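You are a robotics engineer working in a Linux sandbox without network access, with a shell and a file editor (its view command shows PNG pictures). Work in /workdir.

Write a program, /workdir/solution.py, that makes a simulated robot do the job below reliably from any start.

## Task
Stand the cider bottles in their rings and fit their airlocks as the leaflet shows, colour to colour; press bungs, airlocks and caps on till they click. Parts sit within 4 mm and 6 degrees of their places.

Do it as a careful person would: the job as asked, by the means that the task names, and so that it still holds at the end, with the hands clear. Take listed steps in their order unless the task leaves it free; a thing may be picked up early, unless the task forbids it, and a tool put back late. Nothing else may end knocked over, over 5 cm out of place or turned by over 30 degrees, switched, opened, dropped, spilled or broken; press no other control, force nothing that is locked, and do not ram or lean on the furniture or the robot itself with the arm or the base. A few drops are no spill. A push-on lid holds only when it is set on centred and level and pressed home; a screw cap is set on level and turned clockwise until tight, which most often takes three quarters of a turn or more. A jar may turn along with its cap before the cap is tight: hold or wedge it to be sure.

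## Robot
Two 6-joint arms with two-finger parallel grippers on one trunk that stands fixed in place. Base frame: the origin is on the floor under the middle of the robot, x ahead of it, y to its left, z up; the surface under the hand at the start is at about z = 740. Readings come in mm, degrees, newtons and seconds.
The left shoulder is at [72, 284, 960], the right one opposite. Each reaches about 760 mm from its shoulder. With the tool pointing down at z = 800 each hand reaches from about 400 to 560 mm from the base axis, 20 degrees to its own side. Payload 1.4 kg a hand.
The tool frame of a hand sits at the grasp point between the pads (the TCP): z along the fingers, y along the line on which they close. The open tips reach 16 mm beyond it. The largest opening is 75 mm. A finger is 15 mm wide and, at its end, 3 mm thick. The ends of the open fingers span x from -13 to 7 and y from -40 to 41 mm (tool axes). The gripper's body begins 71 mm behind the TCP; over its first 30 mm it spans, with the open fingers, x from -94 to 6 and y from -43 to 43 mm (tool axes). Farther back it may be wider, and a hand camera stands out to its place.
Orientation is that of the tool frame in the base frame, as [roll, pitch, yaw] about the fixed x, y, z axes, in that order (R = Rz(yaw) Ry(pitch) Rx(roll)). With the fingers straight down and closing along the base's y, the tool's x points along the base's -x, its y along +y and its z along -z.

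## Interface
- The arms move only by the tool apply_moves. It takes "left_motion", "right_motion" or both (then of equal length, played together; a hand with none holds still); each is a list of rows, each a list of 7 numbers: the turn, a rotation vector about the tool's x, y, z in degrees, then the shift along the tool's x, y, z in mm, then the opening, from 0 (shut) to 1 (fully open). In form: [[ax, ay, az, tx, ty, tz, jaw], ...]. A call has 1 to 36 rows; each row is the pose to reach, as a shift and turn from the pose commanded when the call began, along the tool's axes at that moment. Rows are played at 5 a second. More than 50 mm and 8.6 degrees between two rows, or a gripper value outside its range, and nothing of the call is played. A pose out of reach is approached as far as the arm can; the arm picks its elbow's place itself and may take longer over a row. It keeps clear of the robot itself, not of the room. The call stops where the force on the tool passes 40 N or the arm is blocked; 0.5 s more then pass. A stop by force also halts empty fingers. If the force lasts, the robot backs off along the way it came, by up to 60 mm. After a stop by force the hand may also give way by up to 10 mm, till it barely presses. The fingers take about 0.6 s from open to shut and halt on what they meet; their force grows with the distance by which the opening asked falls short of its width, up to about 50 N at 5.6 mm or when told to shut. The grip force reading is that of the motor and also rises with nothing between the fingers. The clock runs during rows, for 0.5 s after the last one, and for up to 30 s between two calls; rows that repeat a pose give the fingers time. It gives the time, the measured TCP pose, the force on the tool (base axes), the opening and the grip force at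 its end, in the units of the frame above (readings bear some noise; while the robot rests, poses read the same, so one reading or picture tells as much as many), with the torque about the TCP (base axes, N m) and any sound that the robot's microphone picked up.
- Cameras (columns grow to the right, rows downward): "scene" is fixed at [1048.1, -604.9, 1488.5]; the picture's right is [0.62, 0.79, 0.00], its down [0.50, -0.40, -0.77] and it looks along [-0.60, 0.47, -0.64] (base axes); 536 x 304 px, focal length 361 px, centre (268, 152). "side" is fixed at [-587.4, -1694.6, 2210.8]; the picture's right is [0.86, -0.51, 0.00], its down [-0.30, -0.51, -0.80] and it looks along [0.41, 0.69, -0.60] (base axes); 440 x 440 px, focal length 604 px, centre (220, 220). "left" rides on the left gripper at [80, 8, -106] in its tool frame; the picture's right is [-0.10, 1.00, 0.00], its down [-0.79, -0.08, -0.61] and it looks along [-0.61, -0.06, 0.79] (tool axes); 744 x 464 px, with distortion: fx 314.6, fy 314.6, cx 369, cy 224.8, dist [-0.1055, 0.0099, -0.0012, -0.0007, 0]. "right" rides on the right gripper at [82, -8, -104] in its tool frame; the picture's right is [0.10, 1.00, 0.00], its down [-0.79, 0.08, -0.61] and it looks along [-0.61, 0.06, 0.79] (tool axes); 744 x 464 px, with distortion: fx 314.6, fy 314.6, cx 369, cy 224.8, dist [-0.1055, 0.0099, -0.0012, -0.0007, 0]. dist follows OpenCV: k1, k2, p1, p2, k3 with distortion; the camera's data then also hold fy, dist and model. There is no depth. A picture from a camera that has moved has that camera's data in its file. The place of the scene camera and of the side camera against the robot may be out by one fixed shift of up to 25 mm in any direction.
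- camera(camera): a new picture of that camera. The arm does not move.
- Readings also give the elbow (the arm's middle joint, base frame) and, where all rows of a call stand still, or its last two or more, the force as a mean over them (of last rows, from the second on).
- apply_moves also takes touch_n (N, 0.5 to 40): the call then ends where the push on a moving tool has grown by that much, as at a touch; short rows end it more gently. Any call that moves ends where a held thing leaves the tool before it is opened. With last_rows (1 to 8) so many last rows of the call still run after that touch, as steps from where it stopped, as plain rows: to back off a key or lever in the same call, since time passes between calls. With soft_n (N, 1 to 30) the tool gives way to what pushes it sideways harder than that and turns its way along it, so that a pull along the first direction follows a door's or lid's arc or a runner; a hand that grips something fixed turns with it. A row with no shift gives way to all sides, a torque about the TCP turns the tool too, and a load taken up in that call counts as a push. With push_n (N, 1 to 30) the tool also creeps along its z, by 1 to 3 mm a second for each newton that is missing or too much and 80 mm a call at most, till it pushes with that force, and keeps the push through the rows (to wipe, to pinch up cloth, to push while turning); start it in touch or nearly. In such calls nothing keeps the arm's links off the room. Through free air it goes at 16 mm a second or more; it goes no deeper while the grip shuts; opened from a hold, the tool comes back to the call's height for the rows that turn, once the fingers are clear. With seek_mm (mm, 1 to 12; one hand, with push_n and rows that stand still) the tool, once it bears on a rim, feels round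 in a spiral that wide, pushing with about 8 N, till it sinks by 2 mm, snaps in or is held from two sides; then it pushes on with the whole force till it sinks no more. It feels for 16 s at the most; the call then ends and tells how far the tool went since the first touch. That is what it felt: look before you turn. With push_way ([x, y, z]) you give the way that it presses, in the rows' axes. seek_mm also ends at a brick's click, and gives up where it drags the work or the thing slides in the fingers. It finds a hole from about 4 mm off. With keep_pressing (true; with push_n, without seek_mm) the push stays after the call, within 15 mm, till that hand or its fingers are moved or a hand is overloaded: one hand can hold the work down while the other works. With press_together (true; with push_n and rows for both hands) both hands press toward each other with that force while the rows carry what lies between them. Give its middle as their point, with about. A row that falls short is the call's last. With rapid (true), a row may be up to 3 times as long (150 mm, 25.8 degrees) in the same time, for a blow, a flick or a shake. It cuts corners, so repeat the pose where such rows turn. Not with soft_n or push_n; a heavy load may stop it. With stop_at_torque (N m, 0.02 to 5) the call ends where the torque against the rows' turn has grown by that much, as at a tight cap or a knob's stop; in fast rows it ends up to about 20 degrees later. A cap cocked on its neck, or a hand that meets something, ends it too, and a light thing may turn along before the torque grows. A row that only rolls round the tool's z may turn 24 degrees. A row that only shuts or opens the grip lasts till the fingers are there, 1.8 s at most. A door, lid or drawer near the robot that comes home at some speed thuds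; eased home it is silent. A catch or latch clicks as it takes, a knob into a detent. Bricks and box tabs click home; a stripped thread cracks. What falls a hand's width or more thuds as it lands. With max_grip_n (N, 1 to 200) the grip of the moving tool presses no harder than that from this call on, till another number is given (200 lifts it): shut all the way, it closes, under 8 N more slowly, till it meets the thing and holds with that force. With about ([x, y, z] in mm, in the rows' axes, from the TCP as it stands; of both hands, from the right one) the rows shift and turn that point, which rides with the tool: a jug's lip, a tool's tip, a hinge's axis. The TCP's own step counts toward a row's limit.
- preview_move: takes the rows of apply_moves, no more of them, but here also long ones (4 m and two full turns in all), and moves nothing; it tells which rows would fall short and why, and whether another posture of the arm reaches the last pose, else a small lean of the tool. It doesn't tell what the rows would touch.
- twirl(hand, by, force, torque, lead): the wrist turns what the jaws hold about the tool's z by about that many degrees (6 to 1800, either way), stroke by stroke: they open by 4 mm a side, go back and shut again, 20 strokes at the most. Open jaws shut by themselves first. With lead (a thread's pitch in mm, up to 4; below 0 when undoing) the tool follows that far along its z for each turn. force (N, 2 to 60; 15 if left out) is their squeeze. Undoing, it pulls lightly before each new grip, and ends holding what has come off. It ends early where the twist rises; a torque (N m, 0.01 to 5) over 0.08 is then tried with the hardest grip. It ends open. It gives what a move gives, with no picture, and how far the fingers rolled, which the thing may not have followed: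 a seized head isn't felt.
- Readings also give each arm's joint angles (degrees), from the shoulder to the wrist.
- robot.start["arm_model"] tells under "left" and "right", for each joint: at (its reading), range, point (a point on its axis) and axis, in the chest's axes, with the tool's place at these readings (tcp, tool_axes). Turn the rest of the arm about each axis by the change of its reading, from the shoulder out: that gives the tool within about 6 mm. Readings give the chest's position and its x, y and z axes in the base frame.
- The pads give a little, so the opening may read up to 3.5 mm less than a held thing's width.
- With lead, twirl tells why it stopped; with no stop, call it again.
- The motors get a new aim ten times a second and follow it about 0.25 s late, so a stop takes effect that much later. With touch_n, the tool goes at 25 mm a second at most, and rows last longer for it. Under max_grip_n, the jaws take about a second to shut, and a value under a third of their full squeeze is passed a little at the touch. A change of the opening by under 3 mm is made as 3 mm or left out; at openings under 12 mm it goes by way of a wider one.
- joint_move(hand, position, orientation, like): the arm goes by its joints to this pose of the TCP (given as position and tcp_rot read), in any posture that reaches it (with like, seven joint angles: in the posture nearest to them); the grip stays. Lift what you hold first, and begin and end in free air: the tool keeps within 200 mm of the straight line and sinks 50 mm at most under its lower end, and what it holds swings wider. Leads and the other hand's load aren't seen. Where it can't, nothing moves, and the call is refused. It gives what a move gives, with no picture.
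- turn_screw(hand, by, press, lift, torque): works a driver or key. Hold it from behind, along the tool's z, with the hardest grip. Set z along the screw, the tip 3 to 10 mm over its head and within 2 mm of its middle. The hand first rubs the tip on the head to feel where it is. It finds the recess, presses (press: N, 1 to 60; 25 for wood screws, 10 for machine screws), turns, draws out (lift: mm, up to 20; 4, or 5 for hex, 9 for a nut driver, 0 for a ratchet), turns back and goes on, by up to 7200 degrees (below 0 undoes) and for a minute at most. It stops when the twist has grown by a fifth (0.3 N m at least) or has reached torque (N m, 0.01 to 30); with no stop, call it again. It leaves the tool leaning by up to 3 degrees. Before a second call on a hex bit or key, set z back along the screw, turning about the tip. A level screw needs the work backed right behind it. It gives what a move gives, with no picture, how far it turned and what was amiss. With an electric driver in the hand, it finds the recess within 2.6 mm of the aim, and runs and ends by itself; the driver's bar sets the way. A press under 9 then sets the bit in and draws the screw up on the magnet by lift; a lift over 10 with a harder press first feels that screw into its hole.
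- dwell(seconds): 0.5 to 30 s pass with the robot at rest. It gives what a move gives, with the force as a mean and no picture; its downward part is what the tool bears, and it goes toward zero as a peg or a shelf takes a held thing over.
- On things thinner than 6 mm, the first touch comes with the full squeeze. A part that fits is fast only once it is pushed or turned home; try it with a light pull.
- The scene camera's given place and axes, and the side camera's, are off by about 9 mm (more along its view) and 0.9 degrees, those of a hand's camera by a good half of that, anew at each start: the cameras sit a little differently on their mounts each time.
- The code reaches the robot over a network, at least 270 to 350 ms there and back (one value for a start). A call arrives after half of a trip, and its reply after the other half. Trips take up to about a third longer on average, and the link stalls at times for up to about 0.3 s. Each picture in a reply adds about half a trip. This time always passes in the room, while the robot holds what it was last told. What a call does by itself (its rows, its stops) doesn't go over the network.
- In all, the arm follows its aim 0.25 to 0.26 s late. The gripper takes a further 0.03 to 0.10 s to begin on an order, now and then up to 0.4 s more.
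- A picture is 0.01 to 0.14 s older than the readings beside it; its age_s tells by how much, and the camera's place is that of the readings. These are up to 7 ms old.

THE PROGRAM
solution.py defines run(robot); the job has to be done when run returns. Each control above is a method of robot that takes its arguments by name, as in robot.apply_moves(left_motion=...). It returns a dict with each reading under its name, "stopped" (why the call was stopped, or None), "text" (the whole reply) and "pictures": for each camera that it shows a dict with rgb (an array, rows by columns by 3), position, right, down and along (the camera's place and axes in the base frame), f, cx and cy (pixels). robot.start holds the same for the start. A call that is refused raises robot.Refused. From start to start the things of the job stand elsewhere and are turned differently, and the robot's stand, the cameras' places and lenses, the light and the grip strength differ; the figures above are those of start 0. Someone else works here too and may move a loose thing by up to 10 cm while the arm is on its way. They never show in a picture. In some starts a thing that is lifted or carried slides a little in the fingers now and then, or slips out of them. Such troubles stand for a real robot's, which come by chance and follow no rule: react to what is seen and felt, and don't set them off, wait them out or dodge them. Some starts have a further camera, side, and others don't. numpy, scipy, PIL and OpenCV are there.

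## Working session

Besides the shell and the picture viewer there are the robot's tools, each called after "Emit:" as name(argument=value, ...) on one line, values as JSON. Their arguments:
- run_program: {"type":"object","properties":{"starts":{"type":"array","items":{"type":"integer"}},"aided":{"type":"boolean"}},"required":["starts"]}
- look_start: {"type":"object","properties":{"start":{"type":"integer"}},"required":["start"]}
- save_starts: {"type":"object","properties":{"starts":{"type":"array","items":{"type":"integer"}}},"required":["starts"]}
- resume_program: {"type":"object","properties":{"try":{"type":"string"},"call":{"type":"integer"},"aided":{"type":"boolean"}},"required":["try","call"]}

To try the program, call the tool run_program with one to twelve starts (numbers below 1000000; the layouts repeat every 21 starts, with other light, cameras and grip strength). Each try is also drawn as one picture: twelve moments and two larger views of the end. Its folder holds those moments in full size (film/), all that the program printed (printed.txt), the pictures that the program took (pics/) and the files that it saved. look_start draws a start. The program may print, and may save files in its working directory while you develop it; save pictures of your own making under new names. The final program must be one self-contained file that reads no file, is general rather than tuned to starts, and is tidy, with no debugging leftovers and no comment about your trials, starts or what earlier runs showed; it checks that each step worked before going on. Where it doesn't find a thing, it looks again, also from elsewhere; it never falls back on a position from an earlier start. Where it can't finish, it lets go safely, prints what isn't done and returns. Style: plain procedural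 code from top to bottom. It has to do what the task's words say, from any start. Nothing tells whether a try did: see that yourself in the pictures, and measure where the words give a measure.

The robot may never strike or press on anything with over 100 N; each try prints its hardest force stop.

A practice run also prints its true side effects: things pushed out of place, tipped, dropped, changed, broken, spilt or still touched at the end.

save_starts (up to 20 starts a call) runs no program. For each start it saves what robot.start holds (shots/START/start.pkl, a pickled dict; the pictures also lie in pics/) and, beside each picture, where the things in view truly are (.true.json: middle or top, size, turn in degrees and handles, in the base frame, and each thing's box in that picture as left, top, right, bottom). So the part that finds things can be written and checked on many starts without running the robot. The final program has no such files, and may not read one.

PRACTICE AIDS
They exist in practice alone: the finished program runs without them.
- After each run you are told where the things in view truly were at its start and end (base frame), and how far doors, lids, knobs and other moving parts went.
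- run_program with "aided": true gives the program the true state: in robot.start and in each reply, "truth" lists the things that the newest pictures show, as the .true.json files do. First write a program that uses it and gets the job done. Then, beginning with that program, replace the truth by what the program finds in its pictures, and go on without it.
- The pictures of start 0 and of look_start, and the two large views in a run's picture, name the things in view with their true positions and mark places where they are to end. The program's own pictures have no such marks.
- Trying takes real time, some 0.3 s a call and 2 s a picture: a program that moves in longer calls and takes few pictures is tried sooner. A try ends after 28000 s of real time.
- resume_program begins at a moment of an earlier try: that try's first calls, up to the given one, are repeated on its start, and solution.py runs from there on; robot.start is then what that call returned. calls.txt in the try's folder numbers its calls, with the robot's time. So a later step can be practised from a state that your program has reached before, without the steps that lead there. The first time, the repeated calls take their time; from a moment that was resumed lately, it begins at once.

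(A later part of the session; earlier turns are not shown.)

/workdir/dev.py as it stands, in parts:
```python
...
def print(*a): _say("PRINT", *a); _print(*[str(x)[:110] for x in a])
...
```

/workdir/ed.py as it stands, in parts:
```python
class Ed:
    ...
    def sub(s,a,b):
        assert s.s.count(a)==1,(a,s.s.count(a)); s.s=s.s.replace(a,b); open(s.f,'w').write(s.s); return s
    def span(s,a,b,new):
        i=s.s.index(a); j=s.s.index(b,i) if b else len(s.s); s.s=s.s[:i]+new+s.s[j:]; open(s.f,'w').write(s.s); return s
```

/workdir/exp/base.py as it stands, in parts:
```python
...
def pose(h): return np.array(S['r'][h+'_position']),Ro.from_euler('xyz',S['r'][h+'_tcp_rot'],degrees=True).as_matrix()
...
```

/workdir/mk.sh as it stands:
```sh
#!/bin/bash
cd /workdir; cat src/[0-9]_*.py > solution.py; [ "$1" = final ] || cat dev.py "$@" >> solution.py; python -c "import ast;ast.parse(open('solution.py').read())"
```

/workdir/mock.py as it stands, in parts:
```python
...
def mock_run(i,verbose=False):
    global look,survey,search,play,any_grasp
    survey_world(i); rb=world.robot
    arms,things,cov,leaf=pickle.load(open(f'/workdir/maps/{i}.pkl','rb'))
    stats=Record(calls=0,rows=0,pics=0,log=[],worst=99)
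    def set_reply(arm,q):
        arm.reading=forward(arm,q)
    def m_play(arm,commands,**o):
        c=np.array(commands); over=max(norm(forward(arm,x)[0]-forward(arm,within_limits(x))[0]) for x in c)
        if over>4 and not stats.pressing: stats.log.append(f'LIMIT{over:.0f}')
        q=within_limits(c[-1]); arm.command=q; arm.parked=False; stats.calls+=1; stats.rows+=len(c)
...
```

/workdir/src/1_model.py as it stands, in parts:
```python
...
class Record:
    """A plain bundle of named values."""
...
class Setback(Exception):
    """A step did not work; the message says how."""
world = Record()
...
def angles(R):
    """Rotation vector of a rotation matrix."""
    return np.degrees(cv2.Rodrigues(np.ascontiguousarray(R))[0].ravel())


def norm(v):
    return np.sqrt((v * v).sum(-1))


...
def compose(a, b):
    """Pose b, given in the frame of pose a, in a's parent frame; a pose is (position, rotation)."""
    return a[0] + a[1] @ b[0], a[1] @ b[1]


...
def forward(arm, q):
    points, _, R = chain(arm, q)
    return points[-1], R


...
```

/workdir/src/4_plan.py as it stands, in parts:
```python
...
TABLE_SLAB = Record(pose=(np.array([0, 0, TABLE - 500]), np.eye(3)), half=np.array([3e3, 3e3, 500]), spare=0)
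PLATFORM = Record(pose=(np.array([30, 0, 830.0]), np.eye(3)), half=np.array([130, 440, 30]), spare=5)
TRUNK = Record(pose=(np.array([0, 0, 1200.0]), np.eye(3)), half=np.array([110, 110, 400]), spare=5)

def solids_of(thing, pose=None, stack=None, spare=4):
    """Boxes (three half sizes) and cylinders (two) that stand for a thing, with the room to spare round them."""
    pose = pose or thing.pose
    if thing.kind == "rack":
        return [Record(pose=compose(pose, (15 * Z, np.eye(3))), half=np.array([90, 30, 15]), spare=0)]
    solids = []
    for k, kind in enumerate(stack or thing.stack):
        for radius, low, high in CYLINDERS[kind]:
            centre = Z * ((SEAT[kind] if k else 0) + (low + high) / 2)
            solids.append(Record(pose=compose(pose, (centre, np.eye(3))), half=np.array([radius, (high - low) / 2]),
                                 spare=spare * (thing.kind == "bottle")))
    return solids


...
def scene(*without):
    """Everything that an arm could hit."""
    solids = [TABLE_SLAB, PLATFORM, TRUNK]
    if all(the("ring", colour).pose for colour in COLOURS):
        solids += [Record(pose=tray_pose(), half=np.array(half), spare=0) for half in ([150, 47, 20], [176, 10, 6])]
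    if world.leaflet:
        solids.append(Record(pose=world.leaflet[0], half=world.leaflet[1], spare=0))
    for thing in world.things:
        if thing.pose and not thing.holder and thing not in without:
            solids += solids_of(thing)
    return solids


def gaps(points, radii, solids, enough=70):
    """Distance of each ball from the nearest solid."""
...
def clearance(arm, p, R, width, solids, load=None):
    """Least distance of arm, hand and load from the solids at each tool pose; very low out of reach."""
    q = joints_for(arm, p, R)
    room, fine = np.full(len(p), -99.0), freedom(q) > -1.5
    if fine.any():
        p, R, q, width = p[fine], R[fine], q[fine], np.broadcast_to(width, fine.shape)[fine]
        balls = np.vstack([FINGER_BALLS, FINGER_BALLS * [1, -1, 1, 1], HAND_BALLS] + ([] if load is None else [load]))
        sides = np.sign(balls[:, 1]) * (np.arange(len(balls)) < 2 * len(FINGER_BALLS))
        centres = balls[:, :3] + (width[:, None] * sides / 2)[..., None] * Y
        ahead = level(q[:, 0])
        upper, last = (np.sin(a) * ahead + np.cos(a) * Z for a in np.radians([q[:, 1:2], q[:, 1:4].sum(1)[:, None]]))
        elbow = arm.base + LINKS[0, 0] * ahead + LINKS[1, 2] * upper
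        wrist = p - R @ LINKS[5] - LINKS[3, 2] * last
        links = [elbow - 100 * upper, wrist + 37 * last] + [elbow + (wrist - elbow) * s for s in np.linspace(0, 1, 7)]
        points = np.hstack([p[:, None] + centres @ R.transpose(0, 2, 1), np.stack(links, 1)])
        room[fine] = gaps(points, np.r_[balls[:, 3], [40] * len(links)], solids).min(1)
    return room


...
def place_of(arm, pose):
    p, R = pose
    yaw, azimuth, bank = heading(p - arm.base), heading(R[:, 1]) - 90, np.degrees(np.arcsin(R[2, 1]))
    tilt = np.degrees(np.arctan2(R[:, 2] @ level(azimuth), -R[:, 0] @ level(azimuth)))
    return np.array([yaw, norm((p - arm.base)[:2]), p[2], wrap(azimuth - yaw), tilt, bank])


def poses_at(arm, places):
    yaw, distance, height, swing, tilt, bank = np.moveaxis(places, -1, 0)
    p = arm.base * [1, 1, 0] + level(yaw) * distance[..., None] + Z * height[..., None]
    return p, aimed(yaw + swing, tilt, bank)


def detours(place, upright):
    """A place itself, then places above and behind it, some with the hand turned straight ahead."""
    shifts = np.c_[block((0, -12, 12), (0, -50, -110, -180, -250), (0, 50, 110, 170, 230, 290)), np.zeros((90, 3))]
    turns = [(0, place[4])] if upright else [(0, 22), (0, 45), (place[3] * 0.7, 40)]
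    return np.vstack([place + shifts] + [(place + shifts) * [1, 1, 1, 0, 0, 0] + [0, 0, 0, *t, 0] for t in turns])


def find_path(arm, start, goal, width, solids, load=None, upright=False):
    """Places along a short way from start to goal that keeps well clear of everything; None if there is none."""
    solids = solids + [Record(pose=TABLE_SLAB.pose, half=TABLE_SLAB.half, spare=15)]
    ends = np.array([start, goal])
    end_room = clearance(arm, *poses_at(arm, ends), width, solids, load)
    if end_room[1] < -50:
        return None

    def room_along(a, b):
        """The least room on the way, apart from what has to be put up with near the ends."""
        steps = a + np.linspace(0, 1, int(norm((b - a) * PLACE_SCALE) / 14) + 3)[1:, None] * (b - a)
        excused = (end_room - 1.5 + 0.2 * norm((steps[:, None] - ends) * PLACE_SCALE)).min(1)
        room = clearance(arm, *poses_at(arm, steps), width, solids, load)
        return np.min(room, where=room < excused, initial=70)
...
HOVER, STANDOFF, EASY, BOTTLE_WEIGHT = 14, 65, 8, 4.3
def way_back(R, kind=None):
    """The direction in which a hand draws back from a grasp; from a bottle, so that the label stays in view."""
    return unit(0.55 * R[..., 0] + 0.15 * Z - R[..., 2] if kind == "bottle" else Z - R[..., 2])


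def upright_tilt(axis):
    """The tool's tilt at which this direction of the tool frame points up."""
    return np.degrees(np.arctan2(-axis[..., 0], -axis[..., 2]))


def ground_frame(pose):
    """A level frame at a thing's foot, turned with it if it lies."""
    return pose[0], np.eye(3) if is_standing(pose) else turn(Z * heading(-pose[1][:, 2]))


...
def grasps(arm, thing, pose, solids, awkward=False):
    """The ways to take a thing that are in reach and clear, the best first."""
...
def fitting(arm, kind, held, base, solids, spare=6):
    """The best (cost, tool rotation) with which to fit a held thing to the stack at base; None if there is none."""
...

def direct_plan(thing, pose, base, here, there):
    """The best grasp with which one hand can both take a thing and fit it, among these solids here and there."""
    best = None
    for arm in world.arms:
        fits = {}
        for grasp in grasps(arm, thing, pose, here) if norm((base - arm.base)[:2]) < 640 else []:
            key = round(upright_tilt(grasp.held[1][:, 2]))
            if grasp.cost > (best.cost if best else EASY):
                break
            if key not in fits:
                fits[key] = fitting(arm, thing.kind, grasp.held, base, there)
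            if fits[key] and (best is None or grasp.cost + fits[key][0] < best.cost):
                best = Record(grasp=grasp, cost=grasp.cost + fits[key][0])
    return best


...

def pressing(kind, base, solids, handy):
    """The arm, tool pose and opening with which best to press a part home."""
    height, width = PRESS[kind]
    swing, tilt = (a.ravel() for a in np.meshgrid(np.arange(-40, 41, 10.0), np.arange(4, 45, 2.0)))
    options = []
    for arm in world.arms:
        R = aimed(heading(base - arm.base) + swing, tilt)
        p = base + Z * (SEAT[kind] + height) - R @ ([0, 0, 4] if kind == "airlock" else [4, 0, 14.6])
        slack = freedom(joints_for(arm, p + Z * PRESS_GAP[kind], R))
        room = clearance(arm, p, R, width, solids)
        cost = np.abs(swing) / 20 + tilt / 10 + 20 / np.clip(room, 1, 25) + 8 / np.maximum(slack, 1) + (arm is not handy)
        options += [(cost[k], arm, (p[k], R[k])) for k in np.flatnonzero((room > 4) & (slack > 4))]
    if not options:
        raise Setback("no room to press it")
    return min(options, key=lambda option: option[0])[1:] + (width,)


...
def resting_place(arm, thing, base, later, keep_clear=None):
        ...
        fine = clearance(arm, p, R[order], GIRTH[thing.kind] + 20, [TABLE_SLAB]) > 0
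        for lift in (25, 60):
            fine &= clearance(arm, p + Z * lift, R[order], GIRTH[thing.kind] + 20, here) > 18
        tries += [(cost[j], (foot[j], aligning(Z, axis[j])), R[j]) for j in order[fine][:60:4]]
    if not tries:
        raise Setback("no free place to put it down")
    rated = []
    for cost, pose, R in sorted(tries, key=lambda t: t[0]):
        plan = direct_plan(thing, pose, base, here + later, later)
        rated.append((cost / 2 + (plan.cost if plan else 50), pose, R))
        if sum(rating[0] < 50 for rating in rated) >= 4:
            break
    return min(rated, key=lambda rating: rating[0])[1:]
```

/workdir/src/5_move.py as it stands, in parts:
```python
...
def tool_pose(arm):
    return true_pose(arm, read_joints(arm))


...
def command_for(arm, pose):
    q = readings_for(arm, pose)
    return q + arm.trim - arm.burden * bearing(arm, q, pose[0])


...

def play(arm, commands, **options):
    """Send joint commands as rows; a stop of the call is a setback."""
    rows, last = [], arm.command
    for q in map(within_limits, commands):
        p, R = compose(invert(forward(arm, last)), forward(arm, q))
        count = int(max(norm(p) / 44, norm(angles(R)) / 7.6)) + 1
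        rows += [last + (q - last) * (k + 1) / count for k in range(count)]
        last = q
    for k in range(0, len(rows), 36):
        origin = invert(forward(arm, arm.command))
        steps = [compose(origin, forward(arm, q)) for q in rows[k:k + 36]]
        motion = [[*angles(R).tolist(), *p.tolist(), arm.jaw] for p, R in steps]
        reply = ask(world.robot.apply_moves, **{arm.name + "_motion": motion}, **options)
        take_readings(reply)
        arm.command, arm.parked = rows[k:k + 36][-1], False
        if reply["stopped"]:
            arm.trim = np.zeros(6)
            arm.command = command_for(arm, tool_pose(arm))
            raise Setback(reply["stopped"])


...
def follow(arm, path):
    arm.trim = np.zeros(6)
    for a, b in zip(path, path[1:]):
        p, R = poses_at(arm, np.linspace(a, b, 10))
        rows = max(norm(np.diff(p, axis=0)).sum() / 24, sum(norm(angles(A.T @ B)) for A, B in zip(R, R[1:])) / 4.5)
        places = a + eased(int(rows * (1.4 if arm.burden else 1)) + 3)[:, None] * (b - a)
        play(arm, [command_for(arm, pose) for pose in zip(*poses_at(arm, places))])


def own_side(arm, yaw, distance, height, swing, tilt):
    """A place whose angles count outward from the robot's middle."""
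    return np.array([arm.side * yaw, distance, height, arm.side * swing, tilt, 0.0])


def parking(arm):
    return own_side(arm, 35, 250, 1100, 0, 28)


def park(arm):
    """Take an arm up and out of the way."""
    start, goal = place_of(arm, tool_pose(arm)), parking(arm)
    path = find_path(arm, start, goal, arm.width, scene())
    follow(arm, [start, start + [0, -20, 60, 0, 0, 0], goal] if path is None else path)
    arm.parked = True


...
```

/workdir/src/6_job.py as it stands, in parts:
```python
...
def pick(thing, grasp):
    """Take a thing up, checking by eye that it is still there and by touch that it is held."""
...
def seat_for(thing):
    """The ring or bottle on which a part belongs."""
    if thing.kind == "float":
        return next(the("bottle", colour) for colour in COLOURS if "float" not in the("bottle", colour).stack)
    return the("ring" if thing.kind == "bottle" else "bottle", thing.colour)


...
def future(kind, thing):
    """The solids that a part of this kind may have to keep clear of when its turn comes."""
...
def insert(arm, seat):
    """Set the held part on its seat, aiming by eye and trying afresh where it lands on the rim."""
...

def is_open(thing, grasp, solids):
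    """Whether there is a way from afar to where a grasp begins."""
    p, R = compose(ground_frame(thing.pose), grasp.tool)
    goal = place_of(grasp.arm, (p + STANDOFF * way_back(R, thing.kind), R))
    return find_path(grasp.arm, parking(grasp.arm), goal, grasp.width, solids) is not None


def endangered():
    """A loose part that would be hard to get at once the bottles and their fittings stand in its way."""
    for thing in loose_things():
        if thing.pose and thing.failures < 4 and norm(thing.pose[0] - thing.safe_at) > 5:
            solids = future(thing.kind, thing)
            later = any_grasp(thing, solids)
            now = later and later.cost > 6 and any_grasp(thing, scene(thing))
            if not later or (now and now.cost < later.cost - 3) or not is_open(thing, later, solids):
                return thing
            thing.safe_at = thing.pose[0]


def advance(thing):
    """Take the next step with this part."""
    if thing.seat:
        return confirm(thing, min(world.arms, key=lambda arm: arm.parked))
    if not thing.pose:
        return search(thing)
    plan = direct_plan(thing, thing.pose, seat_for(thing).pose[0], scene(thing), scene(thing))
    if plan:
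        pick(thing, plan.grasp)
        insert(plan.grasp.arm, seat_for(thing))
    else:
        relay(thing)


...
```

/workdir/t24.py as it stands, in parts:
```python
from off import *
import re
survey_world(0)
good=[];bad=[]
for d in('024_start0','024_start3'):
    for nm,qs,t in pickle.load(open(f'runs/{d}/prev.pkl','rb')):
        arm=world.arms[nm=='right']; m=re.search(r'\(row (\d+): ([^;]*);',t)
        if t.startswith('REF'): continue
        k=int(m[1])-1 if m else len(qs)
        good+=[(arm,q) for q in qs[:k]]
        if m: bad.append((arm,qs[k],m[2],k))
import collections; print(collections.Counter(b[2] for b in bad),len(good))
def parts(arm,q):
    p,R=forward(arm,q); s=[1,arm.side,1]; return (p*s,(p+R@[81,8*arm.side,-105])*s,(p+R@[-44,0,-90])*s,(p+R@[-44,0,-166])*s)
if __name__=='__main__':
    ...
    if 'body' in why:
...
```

View /workdir/view/a.png

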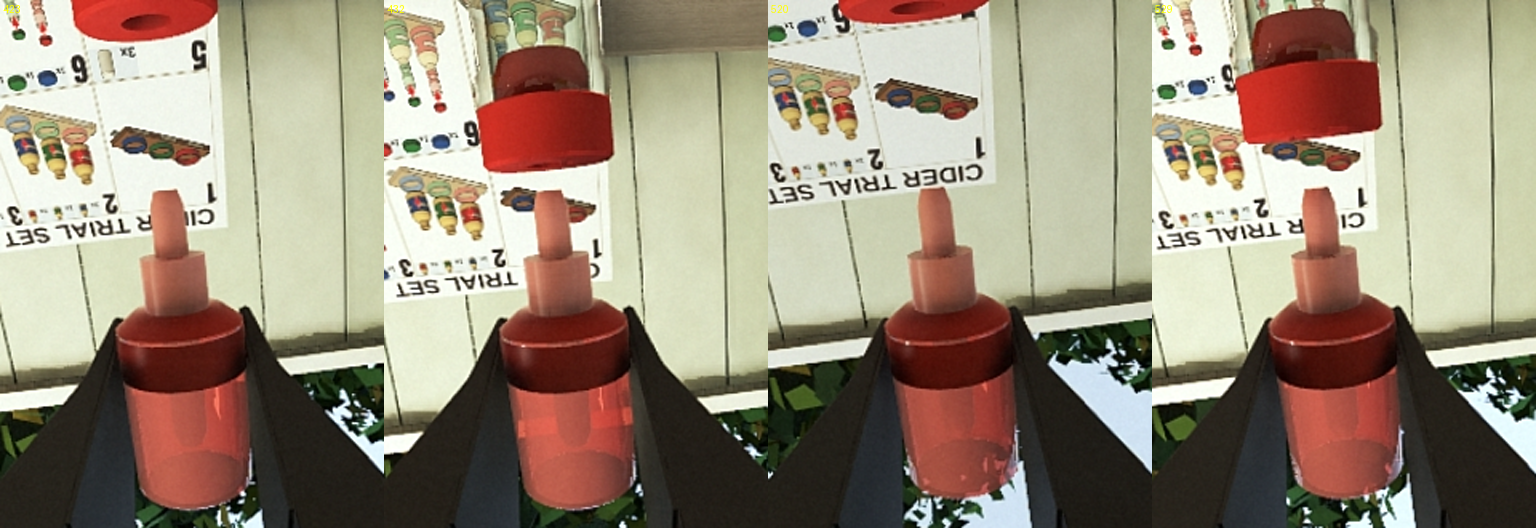

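```bash
cd /workdir && cat > p.py <<'EOF'
from ed import Ed
e=Ed('4_plan.py')
e.span('PLATFORM = ','\n\ndef solids_of','''# The robot's own platform, trunk and shoulders, with the room that it keeps from them.
BODY = [Record(pose=(np.array(centre), np.eye(3)), half=np.array(half), spare=spare) for centre, half, spare in (
    ((0, 0, 828), (142, 412, 5), 40), ((0, 0, 1200), (40, 400), 50),
    ((60, 300, 950), (60, 120), 14), ((60, -300, 950), (60, 120), 14))]
''')
e.sub("solids = [TABLE_SLAB, PLATFORM, TRUNK]","solids = [TABLE_SLAB]")
e.sub('''        points = np.hstack([p[:, None] + centres @ R.transpose(0, 2, 1), np.stack(links, 1)])
        room[fine] = gaps(points, np.r_[balls[:, 3], [40] * len(links)], solids).min(1)
''','''        hand = p[:, None] + centres @ R.transpose(0, 2, 1)
        least = gaps(np.hstack([hand, np.stack(links, 1)]), np.r_[balls[:, 3], [40] * len(links)], solids).min(1)
        close = norm(hand[..., :2].mean(1) * [1, 0.45]) < 380
        least[close] -= 99 * (gaps(hand[close], balls[:, 3], BODY, 1).min(1) < 0)
        room[fine] = least
''')
e.sub("    if end_room[1] < -50:","    if end_room[1] < -25:")
e.span('def direct_plan(','def pressing(','''def direct_grasps(thing, pose, base, here, there):
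    """The grasps with which one hand can both take a thing and fit it, among these solids here and there."""
    found = []
    for arm in world.arms:
        fits = {}
        for grasp in grasps(arm, thing, pose, here) if norm((base - arm.base)[:2]) < 640 else []:
            key = round(upright_tilt(grasp.held[1][:, 2]))
            if grasp.cost > EASY:
                break
            if key not in fits:
                fits[key] = fitting(arm, thing.kind, grasp.held, base, there)
            if fits[key]:
                grasp.cost += fits[key][0]
                found.append(grasp)
    return sorted(found, key=lambda grasp: grasp.cost)


def first_open(thing, options, solids):
    """The first of these grasps to which there is a way from afar."""
    shut = []
    for grasp in options:
        p, R = compose(ground_frame(thing.pose), grasp.tool)
        if len(shut) < 10 and not any(arm is grasp.arm and norm(angles(R @ other.T)) < 14 for arm, other in shut):
            goal = place_of(grasp.arm, (p + STANDOFF * way_back(R, thing.kind), R))
            if find_path(grasp.arm, parking(grasp.arm), goal, grasp.width, solids) is not None:
                return grasp
            shut.append((grasp.arm, R))
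    return None


def any_grasps(thing, solids):
    """The grasps of either hand, with awkward ones if need be; the best first."""
    found = []
    for awkward in (False, True):
        found += [grasp for arm in world.arms for grasp in grasps(arm, thing, thing.pose, solids, awkward)]
        if any(grasp.cost < EASY for grasp in found):
            break
    return sorted(found, key=lambda grasp: grasp.cost)


def any_grasp(thing, solids):
    return first_open(thing, any_grasps(thing, solids), solids)


''')
e.sub('''        plan = direct_plan(thing, pose, base, here + later, later)
        rated.append((cost / 2 + (plan.cost if plan else 50), pose, R))
''','''        onward = direct_grasps(thing, pose, base, here + later, later)
        rated.append((cost / 2 + (onward[0].cost if onward else 50), pose, R))
''')
e.sub('''def detours(place''','''def own_side(arm, yaw, distance, height, swing, tilt):
    """A place whose angles count outward from the robot's middle."""
    return np.array([arm.side * yaw, distance, height, arm.side * swing, tilt, 0.0])


def parking(arm):
    return own_side(arm, 35, 250, 1100, 0, 28)


def detours(place''')
e=Ed('5_move.py')
e.span('def own_side(','def park(','')
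e.sub('''    """Send joint commands as rows; a stop of the call is a setback."""''','''    """Send joint commands as rows; a call that is stopped or falls short is a setback."""''')
e.sub('''        if reply["stopped"]:
            arm.trim = np.zeros(6)
            arm.command = command_for(arm, tool_pose(arm))
            raise Setback(reply["stopped"])
''','''        if reply["stopped"] or "out of reach" in reply["text"]:
            halted(arm, reply["stopped"] or "out of reach")
''')
e.sub('''def play(arm''','''def halted(arm, reason):
    """Count the next rows from where the arm has come to rest."""
    arm.trim = np.zeros(6)
    arm.command = command_for(arm, tool_pose(arm))
    raise Setback(reason)


def play(arm''')
e.sub('''        play(arm, [command_for(arm, pose) for pose in zip(*poses_at(arm, places))])
''','''        play(arm, [command_for(arm, pose) for pose in zip(*poses_at(arm, places))])
        if norm(tool_pose(arm)[0] - p[-1]) > 20:
            halted(arm, "the arm is off its course")
''')
e=Ed('6_job.py')
e.span('def is_open(','def endangered','')
e.sub("now.cost < later.cost - 3) or not is_open(thing, later, solids):","now.cost < later.cost - 3):")
e.sub('''            solids = future(thing.kind, thing)
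            later = any_grasp(thing, solids)
''','''            later = any_grasp(thing, future(thing.kind, thing))
''')
e.sub('''    plan = direct_plan(thing, thing.pose, seat_for(thing).pose[0], scene(thing), scene(thing))
    if plan:
        pick(thing, plan.grasp)
        insert(plan.grasp.arm, seat_for(thing))
''','''    seat, solids = seat_for(thing), scene(thing)
    grasp = first_open(thing, direct_grasps(thing, thing.pose, seat.pose[0], solids, solids), solids)
    if grasp:
        pick(thing, grasp)
        insert(grasp.arm, seat)
''')
s=open('mock.py').read().replace(",any_grasp\n","\n"); open('mock.py','w').write(s)
EOF
python p.py; cat > t25.py <<'EOF'
from t24 import *
for nm,L in(('bad',[(a,q) for a,q,w,k in bad if 'body' in w and k>0]),('good',good)):
    r=[]
    for a in world.arms:
        a.errors[:]=0; P=[forward(a,q) for b,q in L if b is a]; r+=list(clearance(a,np.array([p for p,R in P]),np.array([R for p,R in P]),75,[]))
    print(nm,len(r),(np.array(r)>0).sum())
EOF
python t25.py; bash mk.sh; bash both.sh mock.py > mock.out 2>&1;  sed -E 's/ \|.* ([0-9]+s)$/ \1/; s/(\[[^]]*\] )\1+/\1/g' mock.out | cut -c1-330
```

```text
Counter({"the arm would meet the robot's body": 330, 'joint 4 at its end (1 is at the shoulder)': 1, 'joint 6 at its end (1 is at the shoulder)': 1}) 11449
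bad 330 1
good 11449 10095
L0 bot-g:r42 bot-b:l44 bot-r:r36 bun-b:r16 bun-g:r20 bun-r:l36(c6) air-b:r24> air-b:r-24 air-g:r12> air-g:r-24 air-r:r16> air-r:l-24 flo-w:r46(c10) flo-w:r32(c8) flo-w:r28(c8) cap-g:r28 cap-b:r28 cap-r:r38(c6) OK 24s
L1 bun-r:r28> [green bung: no hand can get at it] bot-g:l36 bot-b:l36 bot-r:l36 bun-r:l16 bun-b:r40(c7) [green bung: no hand can get at it] [Not fitted: green bung, red cap, green cap, blue cap, red airlock, green airlock, blue airlock, white float, white float, white float] 13s
L2 cap-b:l24> flo-w:l16> flo-w:l42> bot-r:l42 bot-b:l36 bot-g:l32 bun-r:l52(c9) bun-b:l24 bun-g:l28 air-r:l24b10s15h42> air-r:l-20 air-g:r16b10s0h72> air-g:l-24(c6) air-b:l44> air-b:l-12 flo-w:l24(c7) flo-w:l24(c7) flo-w:l24(c7) cap-b:l24 cap-r:l24 cap-g:l24 OK 45s
L3 bot-g:l36 bot-b:l36 bot-r:l32 bun-r:r42> bun-r:l16 bun-g:r38(c7) bun-b:l28 air-b:r44> air-b:l-24 air-g:r52b10s-15h56> air-g:l-24 air-r:r16> air-r:l-24 flo-w:l24(c7) flo-w:r48(c11) flo-w:r36(c8) cap-b:r40 cap-r:r16> cap-r:l24 cap-g:l28 OK 37s
L4 bot-r:l36 bot-g:l32 bot-b:l32 bun-r:l20 bun-g:l16 bun-b:l16 air-b:l20> air-b:l-24(c7) air-g:l16> air-g:l-24(c6) air-r:l-16(c6) flo-w:l40(c9) flo-w:l16(c6) flo-w:l4 LIMIT5> flo-w:l16(c6) cap-r:l52(c7) cap-b:l16 cap-g:l16 OK 42s
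L5 air-g:l16> bot-g:l36 bot-r:l36 bot-b:l36 flo-w:r48> bun-r:r56> bun-r:l12 bun-g:l40(c7) bun-b:l16 air-g:l-16 air-r:r28b-10s0h19(c8)> air-r:l-16 LIMIT4 air-b:l32b0s15h72> air-b:l-24(c6) flo-w:l20(c7) flo-w:l24(c9) flo-w:l24(c7) cap-r:r16> cap-r:l20 cap-g:l24 cap-b:l24 OK 46s
L6 flo-w:r46> bot-b:l42 bot-g:l36 bot-r:l32 bun-g:r24 bun-r:r36(c6) bun-b:r16 air-b:r32> air-b:r-24 air-r:r28> air-r:l-24 air-g:r-24(c6) flo-w:l28(c7) flo-w:l40(c10) flo-w:r28(c8) cap-r:r44(c6) cap-g:r32 cap-b:r24 OK 30s
L7 LIMIT9 bot-b:l36 bot-g:l36 bot-r:l32 bun-b:r40> bun-b:l16 bun-g:l56(c9) bun-r:l16 air-g:r36b0s-15h72> air-g:l-24 air-b:l32b10s0h42> air-b:l-20 air-r:r16> air-r:l-24 flo-w:l46(c9) flo-w:l20(c8) flo-w:l42(c10) cap-r:r20> cap-r:l20 cap-b:l20 cap-g:l20 OK 46s
L8 air-r:l36> flo-w:l54> bot-r:l36 bot-b:l36 bot-g:l32 bun-g:l56(c10) bun-b:r42(c7) bun-r:r16> bun-r:l16 air-r:l-16 air-g:r48> air-g:l-24 air-b:r28b0s-15h19> air-b:l-12 flo-w:l28(c7) flo-w:l28(c7) flo-w:l40(c9) cap-b:r46(c6) cap-g:l28 cap-r:l28 OK 34s
L9 bot-g:l36 bot-b:r36 bot-r:l32 bun-b:l54(c10) bun-g:r38(c7) bun-r:r16> bun-r:l16 air-g:r40(c7)> air-g:l-24 air-r:r16> air-r:l-24 air-b:r-24 flo-w:r54> flo-w:l28(c7) flo-w:r48(c10) flo-w:l38(c9) cap-g:l28 cap-r:l52(c9) cap-b:l36 OK 33s
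L10 bot-g:l36 bot-b:l36 bot-r:l36 bun-r:l44(c8) bun-g:l32(c7) bun-b:l24 LIMIT4 air-r:l50b0s15h72(c7)> air-r:l-24(c7) air-g:l4> air-g:l-24 air-b:l16> air-b:l-20 flo-w:l24(c7) flo-w:l20(c7) flo-w:l20(c7) cap-b:l36 cap-r:l24 cap-g:l20 OK 32s
L11 bot-b:l40> bot-g:l38 bot-r:l36 bot-b:r36 bun-r:r50(c8) bun-g:r28 bun-b:r24 air-g:r20> air-g:r-24 air-r:r-16(c6) air-b:r-16 flo-w:r48(c10) flo-w:r38(c9) flo-w:r32(c8) cap-b:r32 cap-g:r36 cap-r:l40 OK 22s
L12 air-b:l32b0s-15h42> bot-r:l36 bot-g:l36 bot-b:l32 bun-g:r56(c13) bun-r:r16> bun-r:l16 bun-b:r28 air-b:l-16 air-g:r52> air-g:l-24 LIMIT6 air-r:r38b10s-15h19(c10)> air-r:l-24 flo-w:r48> flo-w:l28(c7) flo-w:l28(c7) flo-w:l36(c8) cap-g:r46(c7) cap-r:l40 cap-b:l32 OK 39s
L13 bot-g:l54 bot-b:l36 bot-r:l36 bun-b:r24 bun-g:l32 bun-r:l20 air-b:r42b10s15h42> air-b:r-24(c6) air-g:r36> air-g:l-16 air-r:r16> air-r:l-16 flo-w:r52> flo-w:l28(c7) flo-w:r46(c11) flo-w:r36(c8) cap-b:r32 cap-r:l24 cap-g:r42(c6) OK 30s
L14 cap-b:l32> bot-b:l36 bot-r:l36 bot-g:l36 bun-r:l50(c9) bun-g:l28 bun-b:l16 air-r:l40b-10s-30h56(c7)> air-r:l-20 air-g:r16> air-g:l-24 air-b:l16> air-b:l-24 flo-w:l24(c9) flo-w:l32(c8) flo-w:l24(c7) cap-b:l24 cap-g:l20 cap-r:l20 OK 34s
L15 bot-g:r38 bot-b:r50 bot-r:l36 bun-r:r40(c7) bun-g:r28 bun-b:r16 air-r:r20> air-r:l-16 air-g:r16> air-g:r-20 air-b:r16> air-b:r-24 flo-w:r48(c11) flo-w:r36(c8) flo-w:r24(c7) cap-g:r28 cap-b:r24 cap-r:l32 OK 23s
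L16 cap-g:l36> cap-b:l24> air-g:l32> air-b:l46> bot-b:l36 bot-g:l36 bot-r:l36 bun-r:r16> bun-r:l16 bun-g:l36(c6) bun-b:l20 air-g:l-12 air-b:l-24 air-r:l16> air-r:l-24 flo-w:r50> flo-w:l28(c7) flo-w:r16> flo-w:l28(c7) flo-w:l32(c8) cap-g:l28 cap-b:l28 cap-r:l28 OK 46s
L17 cap-b:l42> flo-w:l32> flo-w:l16> bot-b:l36 bot-r:l36 bot-g:l36 bun-g:l50(c8) bun-b:l50(c8) bun-r:l16 air-r:r28> air-r:l-12 air-b:l16> air-b:l-16 air-g:l-24(c8) flo-w:l28(c7) flo-w:l24(c7) flo-w:l42(c10) cap-b:l28 cap-r:l44(c6) cap-g:l24 OK 37s
L18 [red cap: no hand can get at it] cap-g:r28> air-g:l32> bot-g:l36 bot-b:r36 bot-r:l36 bun-b:r28 bun-r:r16> bun-r:l16 bun-g:r38(c6) air-g:r-24(c6) air-r:r16> air-r:l-24 air-b:r-24 flo-w:r40> flo-w:l28(c7) flo-w:l36(c8) LIMIT4 flo-w:l38(c9) cap-g:l28 cap-b:r32 [red cap: no hand can get at it] [Not fitted: red cap] 39s
L19 cap-r:l16> flo-w:l32> bot-g:l44 bot-r:l36 bot-b:l36 bun-g:r28> bun-g:l16 bun-r:l38(c6) LIMIT6 bun-b:l16 flo-w:r24> air-g:r54b10s15h42> air-g:l-8 air-r:l16> air-r:l-20 air-b:r16> air-b:l-8 LIMIT5 flo-w:l24(c7) flo-w:l24(c7) flo-w:l56(c13) cap-r:l28 cap-g:l24 cap-b:l24 OK 39s
L20 bot-b:l38 bot-r:l36 bot-g:r36 bun-g:r42(c7) bun-r:r38(c7) bun-b:r20 air-r:r16b10s0h72> air-r:l-24 air-g:r16> air-g:l-24 air-b:r16> air-b:r-24 flo-w:r56(c11) flo-w:l54(c11) flo-w:r32(c9) cap-b:r28 cap-r:l28 cap-g:r36 OK 22s
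```

```bash
cd /workdir && ls && wc -l src/*.py && cat mk.sh && cat src/1_model.py
```

```text
an1.py
an2.py
an3.py
an4.py
an5.py
an6.py
an7.py
both.sh
cal21.py
cams.pkl
dev.py
ed.py
exp
kin.py
kin0.py
maps
mk.sh
mock.out
mock.py
o1
o2
off.py
p.py
p1.pkl
p2.pkl
pics
replay.py
rp.py
runs
shots
solution.py
src
start0
t1.py
t10.py
t11.py
t12.py
t13.py
t14.py
t15.py
t16.py
t2.py
t20.py
t21.py
t22.py
t23.py
t24.py
t25.py
t3.py
t4.py
t5.py
t6.py
t7.py
t8.py
t9.py
top.py
tr.sh
util.py
view
vis0.py
  223 src/1_model.py
  388 src/2_see.py
  244 src/3_find.py
  401 src/4_plan.py
  200 src/5_move.py
  332 src/6_job.py
 1788 total
#!/bin/bash
cd /workdir; cat src/[0-9]_*.py > solution.py; [ "$1" = final ] || cat dev.py "$@" >> solution.py; python -c "import ast;ast.parse(open('solution.py').read())"
"""Stand the cider bottles in their rings and fit bungs, airlocks, floats and caps to them.

The hand cameras match outlines of known shapes; one Kalman filter keeps the poses of all things
together with the errors of both arms and cameras.  Units: mm, degrees, newtons; base frame.
"""
import cv2
import numpy as np

X, Y, Z = np.eye(3)
TABLE = 740.0
TRAY = TABLE + 20
COLOURS = ("red", "green", "blue")
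HUES = (None, *COLOURS, "yellow", "white")
STEPS = ("bottle", "bung", "airlock", "float", "cap")


class Record:
    """A plain bundle of named values."""

    def __init__(self, **values):
        vars(self).update(values)


class Setback(Exception):
    """A step did not work; the message says how."""


world = Record()


# ---------------------------------------------------------------- geometry

def turn(vector):
    """Rotation matrix of a rotation vector."""
    return cv2.Rodrigues(np.radians(np.asarray(vector, float)))[0]


def angles(R):
    """Rotation vector of a rotation matrix."""
    return np.degrees(cv2.Rodrigues(np.ascontiguousarray(R))[0].ravel())


def norm(v):
    return np.sqrt((v * v).sum(-1))


def unit(v):
    return v / (norm(v)[..., None] + 1e-12)


def heading(v):
    return np.degrees(np.arctan2(v[..., 1], v[..., 0]))


def level(angle):
    """Horizontal unit vector(s) with this heading."""
    a = np.radians(angle)
    return np.stack([np.cos(a), np.sin(a), 0 * a], -1)


def wrap(angle):
    return (angle + 180) % 360 - 180


def between(a, b):
    return np.degrees(np.arccos(np.clip(unit(a) @ unit(b), -1, 1)))


def aligning(a, b):
    """The least rotation that takes direction a to direction b."""
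    return turn(unit(np.cross(a, b)) * between(a, b))


def compose(a, b):
    """Pose b, given in the frame of pose a, in a's parent frame; a pose is (position, rotation)."""
    return a[0] + a[1] @ b[0], a[1] @ b[1]


def invert(a):
    return -a[1].T @ a[0], a[1].T


def aimed(azimuth, tilt, bank=0.0):
    """Tool rotation(s): the fingers lean from straight down towards the azimuth; the jaws' line rises by the bank."""
    t, b = np.radians(tilt)[..., None], np.radians(bank)[..., None]
    ahead, left = level(azimuth), level(azimuth + 90)
    along = ahead * np.sin(t) + (left * np.sin(b) - Z * np.cos(b)) * np.cos(t)
    across = left * np.cos(b) + Z * np.sin(b) + 0 * t
    return np.stack([np.cross(across, along), across, along], -1)


def is_standing(pose):
    return abs(pose[1][2, 2]) > 0.75


def lying(yaw):
    """Rotation of a thing on its side whose foot points along this heading."""
    return turn(Z * yaw) @ turn(Y * -90)


# ---------------------------------------------------------------- arm

LINKS = np.array([[20, 0, 0], [0, 0, 264], [-60, 0, 245], [0, 0, 74], [0, 0, 0], [44, 0, 166.3]])
AXES = np.array([Z, Y, Y, Y, X, Z])
LIMITS = np.array([[-140, -85, 21, -85, -85, -115], [140, 115, 170, 85, 85, 115]])
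MASSES = ((1.4, 1, 0.5), (1.0, 2, 0.5), (0.45, 2, 1), (0.4, 3, 1), (0.9, 5, 0.4))  # kg, link, share of it
COMPLIANCE = np.array([0.15, 0.15, 0.16, 3.8, 3.8, 3.8])  # degrees per N m

# An arm's errors: joint offsets, passing joint play, sag per N m, shift and turn of its foot and of
# its camera, and the bias of edges in its pictures (px).
OFFSET, PLAY, SAG, FOOT, MOUNT = (slice(k, k + 6) for k in range(0, 30, 6))
BIAS, ERRORS = 30, 31
ERROR_MEAN = np.r_[0, 0.6, -1.3, 1.1, 0, 0, np.zeros(6), 0, 0.04, 0.06, 0.15, 0.4, 0,
                   0.5, 0.5, -5, -0.15, -0.85, 0, np.zeros(7)]
ERROR_SIGMA = np.r_[0.6, 0.7, 1.0, 2.8, 1.5, 2.5, 0.16, 0.1, 0.1, 0.15, 0.2, 0.2, 0, 0.04, 0.07, 0.25, 0.4, 0.1,
                    3, 3, 3.5, 0.3, 0.45, 0, 5.5, 5.5, 5.5, 0.4, 0.4, 0.4, 0.25]
HOME = np.array([0, 20, 80, 80, 0, 0.0])  # the posture round which the read position is about right


def chain(arm, q):
    """Joint origins (then the TCP), joint axes and the tool's rotation at joint angles q."""
    points, axes, R = [arm.base], [], np.eye(3)
    for angle, axis, link in zip(q, AXES, LINKS):
        axes.append(R @ axis)
        R = R @ turn(axis * angle)
        points.append(points[-1] + R @ link)
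    return np.array(points), np.array(axes), R


def forward(arm, q):
    points, _, R = chain(arm, q)
    return points[-1], R


def inverse(arm, p, R):
    """Joint angles for tool pose(s); out of reach, the elbow's angle falls below its limit."""
    wrist = p - R @ LINKS[5] - arm.base
    yaw = heading(wrist)
    ahead, left = (np.einsum("...i,...ij->...j", level(yaw + a), R) for a in (0, 90))
    bend = np.arcsin(np.clip(-left[..., 2], -1, 1))
    pitch = np.arctan2(ahead[..., 2], R[..., 2, 2]) % (2 * np.pi)
    roll = np.arctan2(left[..., 0], left[..., 1])
    out = norm(wrist[..., :2]) - LINKS[0, 0] - LINKS[3, 2] * np.sin(pitch)
    up = wrist[..., 2] - LINKS[3, 2] * np.cos(pitch)
    upper, fore = norm(LINKS[1]), norm(LINKS[2])
    fold = np.arccos(np.clip((out ** 2 + up ** 2 - upper ** 2 - fore ** 2) / (2 * upper * fore), -1, 1))
    shoulder = np.arctan2(out, up) - np.arctan2(fore * np.sin(fold), upper + fore * np.cos(fold))
    elbow = fold - np.arctan2(LINKS[2, 0], LINKS[2, 2])
    return np.degrees(np.stack([np.radians(yaw), shoulder, elbow, pitch - shoulder - elbow, bend, roll], -1))


def jacobian(arm, q, point):
    """Shift of a point on the tool (mm) and its turn (degrees) for each degree of each joint."""
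    points, axes, _ = chain(arm, q)
    return np.hstack([np.radians(np.cross(axes, point - points[:6])), axes]).T


def weight_torques(arm, q):
    points, axes, _ = chain(arm, q)
    torques = np.zeros(6)
    for mass, link, share in MASSES:
        centre = points[link] + share * (points[link + 1] - points[link])
        lever = centre - points[:link + 1]
        torques[:link + 1] += mass * 0.00981 * (lever[:, 0] * axes[:link + 1, 1] - lever[:, 1] * axes[:link + 1, 0])
    return torques


def joint_error(arm, q):
    """How far the joints truly stand from their readings q."""
    return arm.errors[OFFSET] + arm.errors[PLAY] + arm.errors[SAG] * weight_torques(arm, q)


def true_pose(arm, q):
    return compose(foot_error(arm), forward(arm, q + joint_error(arm, q)))


def foot_error(arm):
    R = turn(arm.errors[FOOT][3:])
    return arm.base + arm.errors[FOOT][:3] - R @ arm.base, R


# ---------------------------------------------------------------- shapes

def lathe(*profile):
    """Corner points of a convex piece with these (height, radius) rings."""
    return np.concatenate([r * level(np.arange(0, 360, 10.0)) + h * Z for h, r in profile])


def block(xs, ys, zs):
    return np.array([[x, y, z] for x in xs for y in ys for z in zs], float)


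# Convex pieces from the foot up, each with whether it bears the thing's colour.
PIECES = {
    "ring": [(lathe((0, 37.5), (20, 37.5)), True)],
    "bottle": [(lathe((0, 31), (25, 33)), False), (lathe((25, 33.1), (85, 33.1)), True),
               (lathe((85, 33.1), (100, 33), (122, 16)), False), (lathe((122, 16), (145, 17)), False)],
    "bung": [(lathe((0, 10.3), (3, 11.5), (12, 11.5)), True), (lathe((11.7, 17), (25.3, 17), (26, 16.3)), True)],
    "airlock": [(lathe((0, 3), (3, 4.5), (15, 4.5)), True), (lathe((15, 8.5), (29, 8.5)), True),
                (lathe((29, 12), (33, 17), (46, 17), (82, 16.8)), True)],
    "float": [(lathe((0, 11), (42, 11), (44, 9.5)), True)],
    "cap": [(lathe((0, 20), (12.5, 20), (14, 18.5)), True)],
    "rack": [(block((-90, 90), (-30, 30), (0, 29.9)), False), (block((-90, 90), (-30, 30), (30,)), True)],
}
# Cylinders (radius, from, to) that enclose each round thing.
CYLINDERS = {
    "ring": [(37.5, 0, 20)], "bottle": [(33, 0, 108), (25, 108, 118), (17, 118, 145)],
    "bung": [(11.5, 0, 12), (17, 12, 26)], "airlock": [(4.5, 0, 15), (8.5, 15, 29), (17, 29, 82)],
    "float": [(11, 0, 44)], "cap": [(20, 0, 14)],
}
LENGTH = {kind: pieces[-1][2] for kind, pieces in CYLINDERS.items()}
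RADIUS = {kind: max(piece[0] for piece in pieces) for kind, pieces in CYLINDERS.items()}
SEAT = {"bottle": 0, "bung": 133, "airlock": 143, "float": 177, "cap": 216}  # height of each foot in a stack

# One finger in the tool frame, y from its pad: the outline near its tip, and its whole body.
FINGER_EDGE = np.array([[-25.9, 0, -10], [-6.15, 0, 14.8], [5.8, -0.2, 14], [5.8, 2.5, 14],
                        [5.8, 7.25, -12.7], [5.8, 16.55, -35]])
FINGER_BODY = np.vstack([FINGER_EDGE, block((6, -58), (0, 24), (-52, -70))])
PALM = block((6, -96), (-46, 46), (-68, -100))


def finger(points, width, side):
    return (points + Y * width / 2) * [1, side, 1]
```

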